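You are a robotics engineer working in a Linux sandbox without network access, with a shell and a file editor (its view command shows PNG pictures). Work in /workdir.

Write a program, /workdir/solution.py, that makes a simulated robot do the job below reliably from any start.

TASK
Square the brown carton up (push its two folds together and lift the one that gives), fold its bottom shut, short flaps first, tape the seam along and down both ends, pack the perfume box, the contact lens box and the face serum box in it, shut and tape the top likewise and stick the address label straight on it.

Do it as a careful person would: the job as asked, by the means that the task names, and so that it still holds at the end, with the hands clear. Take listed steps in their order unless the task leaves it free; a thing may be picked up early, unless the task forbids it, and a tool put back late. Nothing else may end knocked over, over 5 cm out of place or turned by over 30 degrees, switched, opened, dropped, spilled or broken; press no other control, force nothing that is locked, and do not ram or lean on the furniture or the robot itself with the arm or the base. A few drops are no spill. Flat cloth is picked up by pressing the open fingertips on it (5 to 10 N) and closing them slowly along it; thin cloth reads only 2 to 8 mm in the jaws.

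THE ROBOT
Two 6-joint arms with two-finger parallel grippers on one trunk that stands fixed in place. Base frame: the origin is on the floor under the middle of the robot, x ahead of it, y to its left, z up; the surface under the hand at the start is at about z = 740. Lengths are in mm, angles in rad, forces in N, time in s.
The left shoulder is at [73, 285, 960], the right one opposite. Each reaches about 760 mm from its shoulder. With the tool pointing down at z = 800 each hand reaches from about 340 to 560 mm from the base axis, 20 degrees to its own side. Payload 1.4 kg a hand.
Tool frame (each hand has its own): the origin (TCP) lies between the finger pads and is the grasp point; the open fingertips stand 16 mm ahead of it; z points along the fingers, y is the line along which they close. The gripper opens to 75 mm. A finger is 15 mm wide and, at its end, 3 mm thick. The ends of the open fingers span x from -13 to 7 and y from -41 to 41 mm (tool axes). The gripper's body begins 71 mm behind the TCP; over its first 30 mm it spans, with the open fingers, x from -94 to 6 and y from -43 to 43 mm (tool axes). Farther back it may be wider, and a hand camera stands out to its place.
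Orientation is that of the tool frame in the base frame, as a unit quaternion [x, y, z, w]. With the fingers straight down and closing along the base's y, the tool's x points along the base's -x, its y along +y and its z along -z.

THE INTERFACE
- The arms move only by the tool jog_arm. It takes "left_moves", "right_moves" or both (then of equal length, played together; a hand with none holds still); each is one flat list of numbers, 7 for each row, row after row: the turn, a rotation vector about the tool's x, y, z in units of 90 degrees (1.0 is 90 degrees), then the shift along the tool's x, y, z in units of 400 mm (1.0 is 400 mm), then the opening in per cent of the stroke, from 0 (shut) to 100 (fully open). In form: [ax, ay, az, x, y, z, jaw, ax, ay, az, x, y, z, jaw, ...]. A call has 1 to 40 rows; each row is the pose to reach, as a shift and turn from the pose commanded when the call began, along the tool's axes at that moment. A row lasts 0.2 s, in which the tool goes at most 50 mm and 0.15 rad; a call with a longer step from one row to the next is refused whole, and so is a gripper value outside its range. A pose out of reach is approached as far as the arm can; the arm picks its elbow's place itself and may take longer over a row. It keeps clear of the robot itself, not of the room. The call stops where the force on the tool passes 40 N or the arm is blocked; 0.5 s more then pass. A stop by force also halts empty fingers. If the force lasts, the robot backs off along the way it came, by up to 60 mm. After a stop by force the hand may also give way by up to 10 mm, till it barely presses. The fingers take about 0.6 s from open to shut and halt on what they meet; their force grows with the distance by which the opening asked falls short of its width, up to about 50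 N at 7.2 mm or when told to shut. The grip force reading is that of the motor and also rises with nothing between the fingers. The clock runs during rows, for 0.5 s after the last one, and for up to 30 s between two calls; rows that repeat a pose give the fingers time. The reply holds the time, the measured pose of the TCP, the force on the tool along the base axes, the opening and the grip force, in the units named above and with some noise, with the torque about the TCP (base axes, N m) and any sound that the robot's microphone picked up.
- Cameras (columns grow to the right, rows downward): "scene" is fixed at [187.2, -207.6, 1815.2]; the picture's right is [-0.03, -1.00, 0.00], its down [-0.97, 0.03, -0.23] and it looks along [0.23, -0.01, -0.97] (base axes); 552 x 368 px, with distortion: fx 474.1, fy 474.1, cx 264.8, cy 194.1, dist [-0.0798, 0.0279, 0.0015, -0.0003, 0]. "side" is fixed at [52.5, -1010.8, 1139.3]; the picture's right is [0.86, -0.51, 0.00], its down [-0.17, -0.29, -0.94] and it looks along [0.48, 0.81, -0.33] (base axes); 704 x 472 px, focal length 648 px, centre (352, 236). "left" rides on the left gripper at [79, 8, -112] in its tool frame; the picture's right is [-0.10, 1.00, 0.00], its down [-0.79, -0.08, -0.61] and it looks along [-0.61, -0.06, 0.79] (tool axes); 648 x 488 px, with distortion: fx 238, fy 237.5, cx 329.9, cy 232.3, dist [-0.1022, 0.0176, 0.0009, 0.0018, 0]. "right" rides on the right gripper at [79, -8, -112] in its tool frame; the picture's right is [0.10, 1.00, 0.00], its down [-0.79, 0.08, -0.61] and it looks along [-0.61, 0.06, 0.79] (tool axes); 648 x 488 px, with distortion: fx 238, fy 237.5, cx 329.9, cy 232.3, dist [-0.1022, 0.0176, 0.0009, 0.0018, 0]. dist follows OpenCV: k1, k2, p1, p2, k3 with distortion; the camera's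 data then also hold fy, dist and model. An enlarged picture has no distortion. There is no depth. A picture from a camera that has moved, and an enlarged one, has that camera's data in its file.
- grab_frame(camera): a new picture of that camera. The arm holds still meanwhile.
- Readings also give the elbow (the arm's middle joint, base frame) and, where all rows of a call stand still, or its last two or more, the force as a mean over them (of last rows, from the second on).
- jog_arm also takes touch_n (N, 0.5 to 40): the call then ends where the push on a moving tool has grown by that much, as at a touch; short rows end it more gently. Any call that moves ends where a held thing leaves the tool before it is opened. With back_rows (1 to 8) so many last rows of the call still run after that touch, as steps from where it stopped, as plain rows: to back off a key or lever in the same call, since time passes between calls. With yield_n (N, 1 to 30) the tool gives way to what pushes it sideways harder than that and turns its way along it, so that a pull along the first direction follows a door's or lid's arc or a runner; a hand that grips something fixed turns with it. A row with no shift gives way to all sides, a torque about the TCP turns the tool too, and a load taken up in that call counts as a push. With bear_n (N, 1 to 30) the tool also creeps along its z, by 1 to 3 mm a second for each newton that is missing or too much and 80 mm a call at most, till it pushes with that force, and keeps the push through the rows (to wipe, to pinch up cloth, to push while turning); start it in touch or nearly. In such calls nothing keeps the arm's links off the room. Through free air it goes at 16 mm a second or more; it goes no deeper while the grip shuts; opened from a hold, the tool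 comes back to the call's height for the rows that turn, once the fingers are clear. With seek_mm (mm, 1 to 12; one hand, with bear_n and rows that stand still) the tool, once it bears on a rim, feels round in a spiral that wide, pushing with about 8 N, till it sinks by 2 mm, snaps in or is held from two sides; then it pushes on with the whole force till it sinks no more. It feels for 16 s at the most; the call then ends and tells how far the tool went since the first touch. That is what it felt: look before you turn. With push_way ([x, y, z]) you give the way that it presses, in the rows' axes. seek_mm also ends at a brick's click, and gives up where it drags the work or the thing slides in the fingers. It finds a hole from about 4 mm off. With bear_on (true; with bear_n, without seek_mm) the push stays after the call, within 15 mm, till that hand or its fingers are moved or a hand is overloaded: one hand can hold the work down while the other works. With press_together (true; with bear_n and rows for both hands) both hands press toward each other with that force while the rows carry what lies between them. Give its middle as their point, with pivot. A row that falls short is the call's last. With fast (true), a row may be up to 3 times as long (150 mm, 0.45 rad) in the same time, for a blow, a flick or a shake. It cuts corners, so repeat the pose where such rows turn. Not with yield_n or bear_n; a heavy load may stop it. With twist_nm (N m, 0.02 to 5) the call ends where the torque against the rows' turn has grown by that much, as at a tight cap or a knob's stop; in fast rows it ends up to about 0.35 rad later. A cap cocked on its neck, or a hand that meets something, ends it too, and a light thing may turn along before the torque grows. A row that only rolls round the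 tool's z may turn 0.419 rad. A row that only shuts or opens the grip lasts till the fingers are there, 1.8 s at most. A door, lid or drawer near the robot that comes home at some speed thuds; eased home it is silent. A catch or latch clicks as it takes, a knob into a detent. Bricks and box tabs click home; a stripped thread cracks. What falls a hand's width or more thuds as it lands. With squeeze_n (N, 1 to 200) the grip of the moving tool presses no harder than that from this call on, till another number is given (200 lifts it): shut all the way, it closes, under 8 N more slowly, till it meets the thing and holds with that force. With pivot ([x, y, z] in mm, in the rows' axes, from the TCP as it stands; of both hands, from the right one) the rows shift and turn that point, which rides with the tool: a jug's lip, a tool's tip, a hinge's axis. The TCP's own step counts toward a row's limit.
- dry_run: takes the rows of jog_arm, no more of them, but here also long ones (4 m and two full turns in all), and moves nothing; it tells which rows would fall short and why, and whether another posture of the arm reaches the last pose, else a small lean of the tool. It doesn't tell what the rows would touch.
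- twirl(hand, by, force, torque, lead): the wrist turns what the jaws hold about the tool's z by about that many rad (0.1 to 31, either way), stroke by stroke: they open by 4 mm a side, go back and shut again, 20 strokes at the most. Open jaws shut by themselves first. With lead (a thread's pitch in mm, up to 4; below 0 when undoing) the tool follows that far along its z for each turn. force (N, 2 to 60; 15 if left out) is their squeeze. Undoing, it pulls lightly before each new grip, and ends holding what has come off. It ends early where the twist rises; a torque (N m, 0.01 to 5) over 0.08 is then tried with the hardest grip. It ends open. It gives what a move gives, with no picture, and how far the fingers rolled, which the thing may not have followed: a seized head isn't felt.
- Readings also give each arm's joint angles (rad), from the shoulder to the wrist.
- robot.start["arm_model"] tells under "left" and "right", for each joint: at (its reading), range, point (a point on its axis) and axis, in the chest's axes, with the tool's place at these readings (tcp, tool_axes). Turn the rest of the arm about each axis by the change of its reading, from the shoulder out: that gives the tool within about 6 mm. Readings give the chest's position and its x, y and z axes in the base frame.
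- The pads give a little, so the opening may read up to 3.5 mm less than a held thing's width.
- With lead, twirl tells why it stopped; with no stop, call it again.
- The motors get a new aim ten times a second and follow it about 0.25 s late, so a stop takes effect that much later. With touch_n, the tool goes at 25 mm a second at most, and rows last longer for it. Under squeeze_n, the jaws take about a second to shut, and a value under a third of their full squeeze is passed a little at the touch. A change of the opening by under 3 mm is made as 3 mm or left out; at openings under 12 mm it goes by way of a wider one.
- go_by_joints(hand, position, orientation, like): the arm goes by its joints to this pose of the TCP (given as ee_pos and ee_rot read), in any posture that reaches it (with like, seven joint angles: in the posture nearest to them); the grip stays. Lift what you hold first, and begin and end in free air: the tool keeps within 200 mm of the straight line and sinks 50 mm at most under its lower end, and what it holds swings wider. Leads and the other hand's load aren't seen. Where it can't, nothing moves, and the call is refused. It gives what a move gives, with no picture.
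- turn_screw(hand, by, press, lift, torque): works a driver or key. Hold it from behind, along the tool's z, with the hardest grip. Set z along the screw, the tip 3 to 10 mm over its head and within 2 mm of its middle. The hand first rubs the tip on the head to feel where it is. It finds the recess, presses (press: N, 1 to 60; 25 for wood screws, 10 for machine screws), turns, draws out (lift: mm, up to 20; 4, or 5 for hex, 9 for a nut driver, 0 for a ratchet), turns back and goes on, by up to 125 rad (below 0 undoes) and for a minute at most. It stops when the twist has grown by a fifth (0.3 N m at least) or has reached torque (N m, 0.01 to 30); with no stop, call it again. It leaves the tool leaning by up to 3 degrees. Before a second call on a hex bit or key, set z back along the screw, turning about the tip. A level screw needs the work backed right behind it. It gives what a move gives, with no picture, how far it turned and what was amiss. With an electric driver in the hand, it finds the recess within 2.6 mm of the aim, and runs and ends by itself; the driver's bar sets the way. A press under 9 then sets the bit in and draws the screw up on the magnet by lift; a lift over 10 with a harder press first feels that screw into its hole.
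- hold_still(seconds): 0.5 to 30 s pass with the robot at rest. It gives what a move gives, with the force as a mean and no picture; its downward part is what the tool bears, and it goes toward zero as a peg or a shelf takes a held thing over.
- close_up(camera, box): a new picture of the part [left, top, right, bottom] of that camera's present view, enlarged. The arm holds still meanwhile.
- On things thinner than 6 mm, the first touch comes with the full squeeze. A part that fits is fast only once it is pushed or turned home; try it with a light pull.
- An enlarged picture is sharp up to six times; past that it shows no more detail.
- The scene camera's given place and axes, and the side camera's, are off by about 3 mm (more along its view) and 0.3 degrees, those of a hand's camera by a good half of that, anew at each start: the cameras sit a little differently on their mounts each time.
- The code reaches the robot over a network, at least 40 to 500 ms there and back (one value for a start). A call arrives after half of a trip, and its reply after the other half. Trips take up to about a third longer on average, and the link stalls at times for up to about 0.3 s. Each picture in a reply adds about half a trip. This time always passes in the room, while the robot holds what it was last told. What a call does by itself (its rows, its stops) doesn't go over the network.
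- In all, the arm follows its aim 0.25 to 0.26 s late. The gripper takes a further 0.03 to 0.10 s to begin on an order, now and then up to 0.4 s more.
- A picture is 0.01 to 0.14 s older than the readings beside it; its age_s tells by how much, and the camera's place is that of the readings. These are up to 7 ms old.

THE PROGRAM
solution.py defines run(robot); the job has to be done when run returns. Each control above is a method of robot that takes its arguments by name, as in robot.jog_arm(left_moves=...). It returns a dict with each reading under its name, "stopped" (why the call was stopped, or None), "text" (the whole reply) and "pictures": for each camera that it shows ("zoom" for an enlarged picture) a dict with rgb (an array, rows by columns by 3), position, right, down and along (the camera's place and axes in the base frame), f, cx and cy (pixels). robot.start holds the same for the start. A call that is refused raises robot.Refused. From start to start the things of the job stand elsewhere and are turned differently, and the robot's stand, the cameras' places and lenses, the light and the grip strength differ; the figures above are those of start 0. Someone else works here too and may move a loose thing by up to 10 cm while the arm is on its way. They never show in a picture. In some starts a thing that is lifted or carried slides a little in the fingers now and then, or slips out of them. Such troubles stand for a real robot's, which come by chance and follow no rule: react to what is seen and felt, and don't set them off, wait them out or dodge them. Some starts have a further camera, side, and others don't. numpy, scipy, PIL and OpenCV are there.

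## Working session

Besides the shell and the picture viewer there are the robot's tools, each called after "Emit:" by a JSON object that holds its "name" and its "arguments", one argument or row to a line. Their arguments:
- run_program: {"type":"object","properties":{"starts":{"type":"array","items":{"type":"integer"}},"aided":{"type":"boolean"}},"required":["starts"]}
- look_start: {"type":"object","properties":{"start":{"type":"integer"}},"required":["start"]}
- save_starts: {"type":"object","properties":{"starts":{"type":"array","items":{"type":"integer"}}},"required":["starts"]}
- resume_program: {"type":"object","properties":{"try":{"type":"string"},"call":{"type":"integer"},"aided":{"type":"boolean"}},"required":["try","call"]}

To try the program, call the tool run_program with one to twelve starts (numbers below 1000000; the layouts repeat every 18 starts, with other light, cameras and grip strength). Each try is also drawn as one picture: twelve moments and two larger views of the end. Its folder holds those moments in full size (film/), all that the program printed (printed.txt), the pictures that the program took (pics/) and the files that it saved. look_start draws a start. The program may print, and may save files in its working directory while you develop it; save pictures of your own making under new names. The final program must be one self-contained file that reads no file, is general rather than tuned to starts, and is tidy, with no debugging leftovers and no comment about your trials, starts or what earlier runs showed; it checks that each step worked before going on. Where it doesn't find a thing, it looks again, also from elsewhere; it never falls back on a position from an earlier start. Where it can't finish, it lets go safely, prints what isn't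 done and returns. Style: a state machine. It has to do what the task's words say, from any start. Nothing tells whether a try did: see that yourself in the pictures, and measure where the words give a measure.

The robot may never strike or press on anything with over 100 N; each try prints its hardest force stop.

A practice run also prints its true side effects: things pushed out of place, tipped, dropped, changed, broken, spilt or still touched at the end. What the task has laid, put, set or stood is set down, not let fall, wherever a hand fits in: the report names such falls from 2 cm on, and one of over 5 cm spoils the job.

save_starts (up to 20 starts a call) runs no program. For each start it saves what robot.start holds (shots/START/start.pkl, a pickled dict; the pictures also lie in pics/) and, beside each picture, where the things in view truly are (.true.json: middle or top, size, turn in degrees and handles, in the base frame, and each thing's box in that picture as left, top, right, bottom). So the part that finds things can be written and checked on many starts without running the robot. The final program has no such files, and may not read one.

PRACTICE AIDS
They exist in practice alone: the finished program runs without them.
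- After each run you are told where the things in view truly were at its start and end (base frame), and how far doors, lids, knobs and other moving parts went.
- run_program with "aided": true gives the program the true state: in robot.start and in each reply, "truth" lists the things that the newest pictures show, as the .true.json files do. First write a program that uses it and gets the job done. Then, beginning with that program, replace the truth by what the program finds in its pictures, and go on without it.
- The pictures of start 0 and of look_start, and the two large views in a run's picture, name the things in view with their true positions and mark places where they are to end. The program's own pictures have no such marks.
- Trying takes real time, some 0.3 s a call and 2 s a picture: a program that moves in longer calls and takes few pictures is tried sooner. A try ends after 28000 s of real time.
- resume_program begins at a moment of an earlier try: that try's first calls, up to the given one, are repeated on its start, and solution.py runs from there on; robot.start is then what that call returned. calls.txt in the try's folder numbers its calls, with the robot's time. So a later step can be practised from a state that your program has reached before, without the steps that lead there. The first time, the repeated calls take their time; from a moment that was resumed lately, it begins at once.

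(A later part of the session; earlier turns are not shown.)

```bash
cd /workdir && wc -l dev/*.py && cat dev/main.py dev/rig.py && cat dev/job.py
```

```text
   264 dev/arms.py
    57 dev/body.py
   231 dev/cam.py
    97 dev/carton.py
   107 dev/eyes.py
    70 dev/fake.py
    37 dev/flat.py
   178 dev/fold.py
   128 dev/gun.py
   515 dev/job.py
   131 dev/kin.py
    13 dev/lab.py
   100 dev/label.py
     1 dev/main.py
    75 dev/moves.py
   108 dev/pack.py
    72 dev/rig.py
   117 dev/sight.py
   180 dev/square.py
   176 dev/tape.py
    85 dev/things.py
   212 dev/turn.py
  2954 total
def run(robot): Dev(robot,'fold_longs').run()

# ---- development only
import pickle, time, os, glob, sys, types, traceback
np.set_printoptions(precision=1,suppress=True,linewidth=200)
_m=types.ModuleType("sol");sys.modules["sol"]=_m
for _c in(View,Carton): setattr(_m,_c.__name__,_c);_c.__module__="sol"
_log=open('log.txt','w')
def log(*a): print(*a,file=_log,flush=True)
def note(*a): log('  .',*[round(float(x),2 if abs(x)<1.01 else 1) if isinstance(x,(float,np.floating)) else np.array(x) if isinstance(x,tuple) else x for x in a])
class Spy:
    def __init__(s,r): s.r=r;s.n=0;s.start=r.start;s.truth=r.start.get('truth',[]);s.Refused=r.Refused;s.t=0
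    def __getattr__(s,k):
        def f(**kw):
            s.n+=1
            r=getattr(s.r,k)(**kw)
            if r.get('truth'): s.truth=r['truth']
            s.t=r.get('time',s.t)
            if k in('jog_arm','hold_still','go_by_joints'):
                for l in r['text'].split('\n'):
                    if l.strip() and not l.startswith(('stops so far','left_','right_','time','chest','left joints','right joints')): log(f'  .{l[7:]}' if l.startswith('heard') else f'   TEXT[{s.n}] {l[:200]}')
            return r
        return f
_k=[0]
def keep(view,name):
    _k[0]+=1
    im=(view.rgb if hasattr(view,'rgb') else view)[:,:,::-1].copy();cv2.putText(im,f'{_k[0]} {name}',(5,22),0,.7,(0,255,255),2)
    cv2.imwrite(f'v{_k[0]:03d}_{name}.png',im)
def describe(K): return f"{K.middle[0]:.0f} {K.middle[1]:.0f} {'L' if K.lying else 'SU'[K.upper==LID]} yaw {K.yaw:.0f} skew {K.skew/DEG:.0f} {np.round(K.flaps[K.upper]/DEG).astype(int)}"
def drawn(v,K):
    im=v.rgb.copy()
    for T,half in K.panels()[4:]:
        for p in v.project(apply(T,RIM[::3]*half)): cv2.circle(im,(int(p[0]+.5),int(p[1]+.5)),1,(0,255,0),-1)
    return im
STATES='find_flat calibrate survey clear_table lay_ready square stand_up fold_shorts fold_longs tape check_tape turn_over pack peel_label stick_label tidy'.split()
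class Dev(Job):
    def __init__(s,robot,stop=None,resume=None):
        s.stop,s.first=stop,'find_flat'
        if not resume:
            super().__init__(Spy(robot));s.side=View(robot.start['pictures']['side']) if 'side' in robot.start['pictures'] else None;return
        d=pickle.load(open(glob.glob(f'/workdir/runs/{resume[0]}/*_{resume[1]}.ck')[0],'rb'));r=Spy(robot);r.n=d['n']
        s.__dict__.update(d['j']);s.robot=r;s.stop,s.first=stop,d['state']
        s.arms=Arms.__new__(Arms);s.arms.__dict__.update(d['a']);s.arms.robot=r;s.arms.guard=s.guard if s.edges is not None else None
        s.eyes=Eyes.__new__(Eyes);s.eyes.__dict__.update(d['e']);s.eyes.robot=r;s.eyes.arms=s.arms
    def ck(s,name):
        cut=lambda o:{k:v for k,v in o.__dict__.items() if k not in('robot','arms','eyes','guard')}
        if not s.label_held: pickle.dump(dict(a=cut(s.arms),e=cut(s.eyes),j=cut(s),n=s.robot.n,state=name),open(f'{name}_{s.robot.n}.ck','wb'))
    def run(s):
        state=getattr(s,s.first);n=-1
        while state:
            name=state.__name__
            if s.robot.n!=n: s.ck(name);log(f'{name} n={s.robot.n} t={s.robot.t:.0f} cpu={time.process_time():.0f}')
            n=s.robot.n
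            if name==s.stop: s.ck(name);return
            try: state=state()
            except (Trouble,s.robot.Refused) as t:
                log('!!',name,t,[f.name for f in traceback.extract_tb(t.__traceback__)][2:],s.robot.n);s.shot('trouble');state=s.recover(state,t)
        log('END',s.robot.t,s.undone());s.shot('end')
    def shot(s,tag):
        p=s.K.middle if s.K else vec(400,-100,760);keep(s.eyes.zoom(p,260),tag)
        if s.side:
            c=s.side.project(p);k=200*s.side.f[0]/np.linalg.norm(s.side.T[:3,3]-p);w,h=s.side.size
            keep(s.robot.close_up(camera='side',box=[int(x) for x in(max(0,c[0]-k*1.5),max(0,c[1]-k),min(w,c[0]+k*1.5),min(h,c[1]+k))])['pictures']['zoom']['rgb'],tag)
    def see(s,*a,**k):
        S=super().see(*a,**k);keep(drawn(S.view,s.K),'see');pickle.dump(((S.view.rgb,S.view.f,S.view.c,S.view.T,S.view.white),s.K),open(f'see{_k[0]:03d}.pkl','wb'))
        T={t['name'].replace('brown carton','c'):t for t in s.robot.truth}
        if T: log('    true',' '.join(sorted(f"{''.join(w[0] for w in k.split()[1:3])}={t['now']:.0f}" for k,t in T.items() if 'now' in t)))
        return S
def walls(a):
    r=a.robot
    if not r.truth: return
    r.grab_frame(camera='scene');T={t['name']:t for t in r.truth}
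    return [round(t['now'] if 'back' not in k else 180-t['now']) for k,t in T.items() if k.endswith('wall')][:1],[t['centre'][2] for k,t in T.items() if k=='brown carton' or k.startswith('brown carton front')][:1]

# ---------------------------------------------------------------- the job

# Where the carton may stand for each kind of work, as (x, y, yaw), the likelier places first.
FLAT_PLACES = choices((380, 350, 410, 320, 440), (-183, -210, -155, -240, -125, -275), (8, 0, 16))
FOLDING_PLACES = choices((380, 360, 400, 340, 420, 320), (-140, -120, -160, -100, -185), (-8, -13, -3, 4))
TAPING_PLACES = choices((385, 365, 405, 345, 425, 445, 325, 465), (-140, -170, -110, -200, -80, -235), (43, 48, 38))
SWING_PLACES = choices((385, 365, 405, 345, 425, 325), (-60, -30, -90, 0, -125), (0, 8, -8))
PACKING_PLACES = choices((370, 350, 390, 330, 410, 310), (-80, -55, -110, -30), (-30, -38, -22, -46))
LABEL_PLACES = choices((380, 350, 410, 320), (-130, -80, -180, -30), (30, 42, -25, -38, 15, -10))
LOOKOUTS = ((LEFT, (380, 170)), (RIGHT, (420, -450)), (RIGHT, (400, -180)), (LEFT, (400, -20)))
WORK_LEFT, GUN_LEFT, TRIES = 90.0, -475.0, 5


def best(candidates, spare, enough=2.0):
    """The first candidate with enough room, else the one with most, and that room."""
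    top = None, -np.inf
    for candidate in candidates:
        value = spare(candidate)
        if value > top[1]:
            top = candidate, value
        if value >= enough:
            break
    return top


def least(*spares):
    """The least of some rooms, which are worked out only as long as there is hope."""
    value = np.inf
    for spare in spares:
        value = min(value, spare())
        if value < -8:
            break
    return value


class Job:
    """The state machine. Each state looks at the work, does one step if that is needed, and returns the next state."""

    def __init__(self, robot):
        self.robot, self.arms = robot, Arms(robot)
        self.eyes = Eyes(robot, self.arms)
        self.K = self.G = self.gun_home = self.L = self.edges = None
        self.beyond = [block(900, -210, 0, (500, 540, 400))]
        self.uncalibrated, self.goods, self.inside, self.taped = list(HANDS), {}, [], []
        self.grip = self.good_held = self.label_held = None
        self.labelled, self.counts = False, Counter()

    def run(self):
        state = self.find_flat
        while state:
            try:
                state = state()
            except (Trouble, self.robot.Refused) as trouble:
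                state = self.recover(state, trouble)

    def attempt(self, what, tries=TRIES):
        self.counts[what] += 1
        if self.counts[what] > tries:
            raise Spent(f"I didn't manage to {what}")

    # -------- knowing where things are

    def around(self, *but):
        """What hands and carton keep clear of."""
        if self.edges is None:
            return self.beyond + [block(500, 0, 0, (700, 1600, 80))]
        things = dict(self.goods, gun=gun_box(self.G), feeder=feeder_box(self.L))
        return self.beyond + [box for name, box in things.items() if name not in but]

    def everything(self, *but):
        return self.around(*but) + (self.K.panels() if self.K else [])

    def park(self):
        """Takes both hands out of the scene camera's way, the one with the shorter way first if it can."""
        arms, away = self.arms, [h for h in HANDS if apart(self.arms.aim(h), PARK[h])[0] > 30]
        away.sort(key=lambda h: apart(arms.aim(h), PARK[h])[0])
        for hand in away[:-1]:
            with suppress(Trouble):
                arms.travel(hand, PARK[hand], self.everything(), guarded=False)
                away.remove(hand)
        for hand in away[::-1]:
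            arms.travel(hand, PARK[hand], self.everything(), guarded=False)
        for hand in HANDS:
            arms.regain(hand)

    def views(self):
        """Pictures to search in: the scene camera's, then the hand cameras' from several places."""
        self.park()
        yield self.eyes.look("scene")
        for hand, (x, y) in LOOKOUTS:
            with suppress(Trouble):
                self.eyes.go_looking(hand, vec(x, y, TABLE), -Z, (330, 280), self.everything())
                view = self.eyes.look(hand)
                self.park()
                yield view

    def find(self, what, guess):
        for view in self.views():
            found = guess(view)
            if found is not None:
                return found
        raise Trouble(f"I can't find the {what}")

    def see_flat(self):
        C = self.find("flat carton", guess_flat)
        C, share = fit_flat(self.eyes.zoom(apply(C, (75, 0, 10)), 190), C)
        if share < 0.4:
            raise Trouble("the flat carton's edges aren't clear")
        self.K = opened(C)
        note("flat", C[:2, 3], self.K.yaw, share)

    def see_gun(self):
        G = self.find("tape gun", guess_gun)
        fitted, share = fit_gun(self.eyes.zoom(apply(G, (0, 0, 30)), 160), G)
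        self.G = fitted if share > 0.3 else G

    def see_label(self):
        L = self.find("address label", guess_label)
        fitted, share = fit_fed_label(self.eyes.zoom(L[:3, 3], 90), L)
        self.L = fitted if share > 0.4 else L

    def see_good(self, name):
        box = self.find(name, lambda view: guess_good(view, name))
        fitted, share = fit_good(self.eyes.zoom(box[0][:3, 3], 90), name, box)
        self.goods[name] = fitted if share > 0.4 else box

    def see(self, skew=0, flaps=0):
        """Finds the opened carton again; its skew and its upper flaps may be off by about so many degrees."""
        self.park()
        K = self.K
        free = flaps * (K.flaps[K.upper] < 80 * DEG) * (not K.lying)
        for reach in (15, 60, 60):
            sight = self.eyes.sight(K.middle + 30 * Z)
            starts = [K] if reach == 15 else [K.set_down(turned(K.T, K.left, n * np.pi / 2 + 1e-9, K.middle)) for n in range(4)]
            fits = [fit_carton(sight, M, (reach, reach, reach / 2.5, skew, *(free * (n == 0)))) for n, M in enumerate(starts)]
            before, K = K, max(fits, key=lambda fit: fit[1] + 1500 * (fit is fits[0]))[0]
            note("seen", describe(K), sight.agreement(K))
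            if sight.agreement(K) > 0.6 and apart(K.T, before.T)[0] < 40:
                self.K = K
                return sight
        raise Trouble("I can't make out how the carton stands")

    def guard(self):
        if displaced(self.eyes.sight(self.K.middle + 30 * Z), self.K):
            raise Trouble("the carton has been moved")

    # -------- choosing and reaching places

    def stands(self, K):
        """Whether the carton is well on the table and clear of the other things."""
        overhang = 60 if K.lying else 25 if K.upper == LID or abs(K.yaw) > 30 else -8
        front = min(T[0, 3] - np.abs(T[0, :3]) @ half for T, half in K.panels())
        return front + overhang > self.edges[0] and carton_room(K, self.around()) > 10

    def place(self, K, places, *spares):
        """The carton at the place that has most room by all these measures, and that room."""
        candidates = (N for N in (K.moved(*place) for place in places) if self.stands(N))
        N, room = best(candidates, lambda N: least(*[partial(spare, N) for spare in spares]))
        note("place", N and describe(N), room)
        if N is None:
            raise Trouble("no room for the carton")
        return N, room

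    def bring(self, places, spare):
        """Moves the standing carton to one of the places, unless it has room enough where it is."""
        arms, boxes = self.arms, self.around()
        if spare(self.K) >= 0:
            return
        limp = not self.taped and self.K.flaps[BOTTOM][self.K.facing(-self.K.far)] < 20 * DEG
        way_spare, move = (flap_spare, carry_by_flap) if limp else (carry_spare, carry)
        goal, room = self.place(self.K, places, spare)
        for _ in range(4):
            if spare(self.K) >= min(room, 0) - 2:
                return
            K = self.K
            stages = [K.moved(*(K.middle + s * (goal.middle - K.middle))[:2], K.yaw + t * (goal.yaw - K.yaw))
                      for s, t in ((1, 1), (1, 0.5), (0.5, 0.5), (1, 0), (0, 0.5))]
            N, _ = best(stages, lambda N: way_spare(arms, K, N, boxes), 0)
            move(arms, K, N, boxes)
            self.K = N
            self.see(10 * limp, 8)
        raise Trouble("the carton didn't get to its place")

    def ready_gun(self):
        """Turns the gun so that it can be taken for taping, and moves it out of the carton's way."""
        arms = self.arms
        for _ in range(3):
            G, boxes = self.G, self.everything("gun")
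            if gun_spare(arms, G, boxes) >= 0 and G[1, 3] < GUN_LEFT + 15:
                return
            moves = choices((0, -25, -50, 25, -80), (0, -25, -50, 30, 60), (0, 10, 18, 26, 34, 42, 50))
            goals = [slid(G, (dx, min(0, GUN_LEFT - G[1, 3]) + dy, turn * DEG + 1e-9)) for dx, dy, turn in moves]
            goal, room = best((M for M in goals if M[0, 3] > self.edges[0] + 80), lambda M: least(
                lambda: gun_spare(arms, M, boxes) - 4,
                lambda: min(clearance(carried(inv(blend(G, M, s)), GUN_BALLS), boxes) for s in (0.5, 1)) - 6,
                lambda: shove_posture(arms, G, M, boxes).spare - 2))
            note("gun goal", difference(G, goal)[2] / DEG, goal[:2, 3] - G[:2, 3], room)
            self.shove(goal)
        raise Trouble("the tape gun didn't come to lie well")

    def shove(self, goal):
        shove_gun(self.arms, self.eyes, self.G, goal, self.everything("gun"))
        self.G = goal
        self.see_gun()

    def put_aside(self, name):
        """Moves a box to a free spot left of the work, where the hand can take it again."""
        arms, (B, half), boxes = self.arms, self.goods[name], self.everything(name)
        self.park()
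        view = self.eyes.look("scene")
        bare, along = bare_table(view), np.linspace(-1, 1, 5) * half[0]
        spots = choices((170, 215, 260, 305, 350), (330, 280, 385, 235, 440, 495), (0, 30, -30, 60, 90, -60))
        spots = [block(x, y, yaw * DEG + 1e-9, 2 * half)[0] for y, x, yaw in spots]

        def spare(S):
            ground = face(S, -half[0] - 8, half[0] + 8, -half[1] - 8, half[1] + 8, -half[2])
            if ground[:, 1].min() < WORK_LEFT + 20 or np.prod(shows(view, bare, ground)) < 0.9:
                return -np.inf
            return least(lambda: clearance(carried(inv(S), np.array([(x, 0, 0, half[1]) for x in along])), boxes) - 24,
                         lambda: good_posture(arms, [S], half, boxes).spare - 4,
                         lambda: good_posture(arms, [B, S], half, boxes, ANY_GRIP).spare - 1)

        S, room = best(spots, spare)
        if S is None:
            raise Trouble(f"no free spot for the {name}")
        note("aside", name, S[:2, 3], room)
        self.take(name, good_posture(arms, [B, S], half, boxes, ANY_GRIP))
        self.goods[name] = S, half
        self.set_down()

    def take(self, name, posture):
        at = need(posture, f"take the {name}")
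        self.good_held = name, at
        self.goods[name] = pick(self.arms, self.eyes, name, self.goods[name], at, self.everything(name))

    def set_down(self):
        name, at = self.good_held
        set_aside(self.arms, at, *self.goods[name], self.everything(name))
        self.good_held = None

    # -------- the states

    def find_flat(self):
        self.attempt("find the carton")
        self.see_flat()
        far = max(T[0, 3] + np.abs(T[0, :3]) @ half for T, half in self.K.panels())
        self.beyond = [block(max(far + 10, 600) + 250, -210, 0, (500, 540, 400))]
        return self.calibrate

    def calibrate(self):
        """Finds each arm's offsets from its camera's pictures of the flat carton."""
        if not self.uncalibrated:
            return self.survey
        arms, eyes, hand = self.arms, self.eyes, self.uncalibrated[0]
        self.attempt(f"calibrate the {hand} arm", 4)
        C, sights, arms.fix[hand] = flat_frame(self.K), [], np.zeros(9)
        for T in eyes.viewpoints(hand, apply(C, (75, 0, 10)), self.around()):
            with suppress(Trouble):
                arms.travel(hand, T, self.around())
                view = eyes.look(hand)
                seen, share, normal = fit_camera(view, C)
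                if share > 0.3:
                    sights.append((view.raw, seen, normal))
                    misfits = eyes.calibrate(hand, sights)
        self.see_flat()
        far, turn = apart(C, flat_frame(self.K))
        note("calibrated", hand, len(sights), sights and misfits, far)
        if far < 3 and turn < DEG and len(sights) >= 4 and np.sort(misfits)[3] < 8:
            self.uncalibrated.remove(hand)
        return self.calibrate

    def survey(self):
        self.attempt("find all things")
        self.see_gun()
        self.see_label()
        for name in GOODS:
            self.see_good(name)
        self.gun_home, self.edges = self.G, table_edges(self.eyes.look("scene"))
        self.arms.guard = self.guard
        return self.clear_table

    def clear_table(self):
        """Moves the boxes and the gun out of the carton's way."""
        for name, (B, half) in self.goods.items():
            if B[1, 3] - np.abs(B[1, :3]) @ half < WORK_LEFT:
                self.attempt(f"move the {name} aside")
                self.put_aside(name)
                self.see_good(name)
                return self.clear_table
        self.ready_gun()
        return self.lay_ready

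    def lay_ready(self):
        """Slides the flat carton to where it can be squared and stood up."""
        self.see_flat()
        arms, K, boxes = self.arms, self.K, self.around()
        upright, _ = self.place(stood_up(opened(flat_frame(K), 90)), FOLDING_PLACES, lambda N: folding_spare(arms, N, boxes))
        spares = (lambda N: squaring_spare(arms, N, boxes),
                  lambda N: flap_spare(arms, opened(flat_frame(N), 85), upright, boxes))
        here = least(*[partial(spare, K) for spare in spares])
        if here >= 0 or self.counts["slide the carton"] >= 2 and here >= -4:
            return self.square
        self.attempt("slide the carton")
        N, _ = self.place(K, FLAT_PLACES, lambda N: slide_way(K, N, boxes)[1] - 2, *spares)
        slide(arms, K, N, boxes)
        self.K = N
        return self.lay_ready

    def square(self):
        self.attempt("square the carton")
        Squarer(self.arms, self.K, self.around()).square()
        self.K = opened(flat_frame(self.K), 85)
        self.see(skew=20)
        return self.stand_up

    def stand_up(self):
        if not self.K.lying:
            return self.fold_shorts
        self.attempt("stand the carton up")
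        arms, K, boxes = self.arms, self.K, self.around()
        N, _ = self.place(stood_up(K), FOLDING_PLACES, lambda N: flap_spare(arms, K, N, boxes), lambda N: folding_spare(arms, N, boxes))
        carry_by_flap(arms, K, N, boxes)
        self.K = N
        self.see(10, 8)
        return self.stand_up

    def fold_shorts(self):
        arms, boxes = self.arms, self.around()
        for hand in (RIGHT, LEFT):
            K = self.K
            if K.flaps[K.upper][K.facing(SIDE[hand] * K.left)] < 60 * DEG:
                self.attempt(f"fold the {hand} short flap of the {END_NAMES[K.upper]}", 4)
                self.bring(FOLDING_PLACES, lambda N: folding_spare(arms, N, boxes) + 3)
                fold_shorts(arms, self.K, hand, boxes)
                self.K.skew = np.pi / 2
                self.see(6 * (not self.taped), 10)
                return self.fold_shorts
        return self.fold_longs

    def fold_longs(self):
        arms, boxes = self.arms, self.around()
        for side, name in ((-1, "near"), (1, "far")):
            K = self.K
            if K.flaps[K.upper][K.facing(side * K.far)] < 28 * DEG:
                self.attempt(f"fold the {name} long flap of the {END_NAMES[K.upper]}", 4)
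                self.bring(FOLDING_PLACES, lambda N: folding_spare(arms, N, boxes, False) + 4)
                fold_long(arms, self.K, self.K.facing(side * self.K.far), boxes)
                self.see(4 * (not self.taped), 10)
                return self.fold_longs
        return self.tape

    def tape(self):
        arms, end = self.arms, self.K.upper
        self.attempt(f"tape the {END_NAMES[end]}", 6)
        self.bring(TAPING_PLACES, lambda N: taping_spare(arms, N, self.around("gun")))
        self.ready_gun()
        self.grip = TAPING_GRIP
        self.G, self.grip = take_gun(arms, self.eyes, self.G, self.everything("gun"))
        far, turn = apart(self.grip, TAPING_GRIP)
        if far > 9 or turn > 10 * DEG:
            raise Trouble("the tape gun has slid in the fingers")
        self.K.skew = np.pi / 2
        taper = Taper(arms, self.eyes, self.K, self.grip, self.around("gun"))
        try:
            taper.lay()
        finally:
            self.grip = taper.grip
        self.return_gun()
        return self.check_tape

    def return_gun(self):
        put_gun(self.arms, self.eyes, self.G, self.grip, self.everything("gun"))
        self.grip = None

    def check_tape(self):
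        self.attempt("see the tape", 12)
        sight = self.see()
        shares = [seam_taped(sight.view, self.K)] + [tail_taped(self.arms, self.eyes, self.K, h, self.everything()) for h in HANDS]
        note("tape", *shares)
        self.taped.append(self.K.upper)
        return self.turn_over if self.K.upper == BOTTOM else self.peel_label

    def turn_over(self):
        arms, boxes = self.arms, self.around()
        if self.K.upper == LID and not self.K.lying:
            return self.pack
        self.attempt("turn the carton over")
        self.bring(SWING_PLACES, lambda N: swing_spare(arms, N, turned_over(N), boxes))
        before, N = self.K, turned_over(self.K)
        swing(arms, before, N, boxes)
        self.K = N
        sight = self.see(flaps=10)
        unturned = before.moved(*self.K.middle[:2], self.K.yaw)
        if not before.lying and seam_taped(sight.view, unturned) > 0.5:
            self.K = unturned
            self.see()
        return self.turn_over

    def pack(self):
        arms = self.arms
        name = next((name for name in GOODS if name not in self.inside), None)
        if name is None:
            self.see(flaps=8)
            return self.fold_shorts
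        self.attempt(f"pack the {name}")
        self.bring(PACKING_PLACES, lambda N: packing_spare(arms, N, self.around()))
        self.see_good(name)
        B, half = self.goods[name]
        posture = good_posture(arms, [B], half, self.everything(name))
        if posture.spare < 2:
            self.put_aside(name)
            return self.pack
        self.take(name, posture)
        put_in(arms, self.K, self.goods[name][1], LANES[len(self.inside)], self.around(name))
        self.good_held = None
        self.look_inside()
        return self.pack

    def look_inside(self):
        """Notes the boxes that the left hand's camera sees in the carton."""
        for name in packed(self.eyes.look(LEFT), self.K):
            if name not in self.inside:
                self.inside.append(name)
                del self.goods[name]
        note("inside", self.inside)

    def peel_label(self):
        arms = self.arms
        self.attempt("peel the label off")
        self.see_label()
        L, boxes = self.L, self.around("feeder")

        def spare(hand, N):
            return labelling_spare(arms, L, N, hand, boxes)

        self.bring(LABEL_PLACES, lambda N: best(HANDS, lambda hand: spare(hand, N))[1])
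        hand, _ = best(HANDS, lambda hand: spare(hand, self.K), 0)
        at = need(label_posture(arms, L, self.K, hand, boxes), "take the label")
        peel(arms, hand, at, L, self.everything())
        self.label_held = hand, at
        return self.stick_label

    def stick_label(self):
        self.attempt("stick the label on", 3)
        lay_label(self.arms, *self.label_held, self.K, self.around())
        self.label_held, self.labelled = None, True
        self.see()
        return self.tidy

    def tidy(self):
        """Puts the gun back as it lay, and takes the hands away."""
        self.attempt("put the tape gun back")
        self.see_gun()
        far, turn = apart(self.G, self.gun_home)
        if far > 20 or turn > 12 * DEG:
            self.shove(self.gun_home)
            return self.tidy
        self.park()
        return None

    # -------- trouble

    def let_go(self):
        """Puts down what the hands hold, but for the label, and draws them back."""
        arms = self.arms
        if self.grip is not None and arms.load[RIGHT] is not None:
            arms.back_off(LEFT)
            arms.back_off(RIGHT, Z)
            self.return_gun()
        if self.good_held and arms.load[LEFT] is not None and arms.gap(LEFT) > 15:
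            self.set_down()
        self.grip = self.good_held = None
        for hand in HANDS:
            if not self.label_held or self.label_held[0] != hand:
                arms.load[hand] = None
                if arms.gap(hand) > 0.6:
                    arms.grip(hand, max(arms.gap(hand) + 12, 30), squeeze_n=200)
                arms.back_off(hand)
        self.park()

    def recover(self, state, trouble):
        """Lets go, looks at everything anew, and tells which state to go on with."""
        print(f"{state.__name__}: {trouble}")
        note("TROUBLE", state.__name__, trouble)
        for _ in range(3):
            with suppress(Trouble, self.robot.Refused):
                self.let_go()
                if isinstance(trouble, Spent) or self.counts["trouble"] > 20:
                    break
                self.counts["trouble"] += 1
                return self.look_anew(state)
        print("Not done:", self.undone())
        return None

    def look_anew(self, state):
        if self.edges is None:
            return self.find_flat
        self.see_gun()
        for name in list(self.goods):
            self.see_good(name)
        if state in (self.clear_table, self.lay_ready, self.square):
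            self.see_flat()
            return self.clear_table
        self.see(8 * (not self.taped), 25)
        return state

    def undone(self):
        steps = [("taping the bottom", BOTTOM in self.taped), *[(f"packing the {name}", name in self.inside) for name in GOODS],
                 ("taping the top", LID in self.taped), ("the label", self.labelled)]
        return ", ".join(step for step, done in steps if not done) or "putting the tape gun back"


def run(robot):
    Job(robot).run()
```

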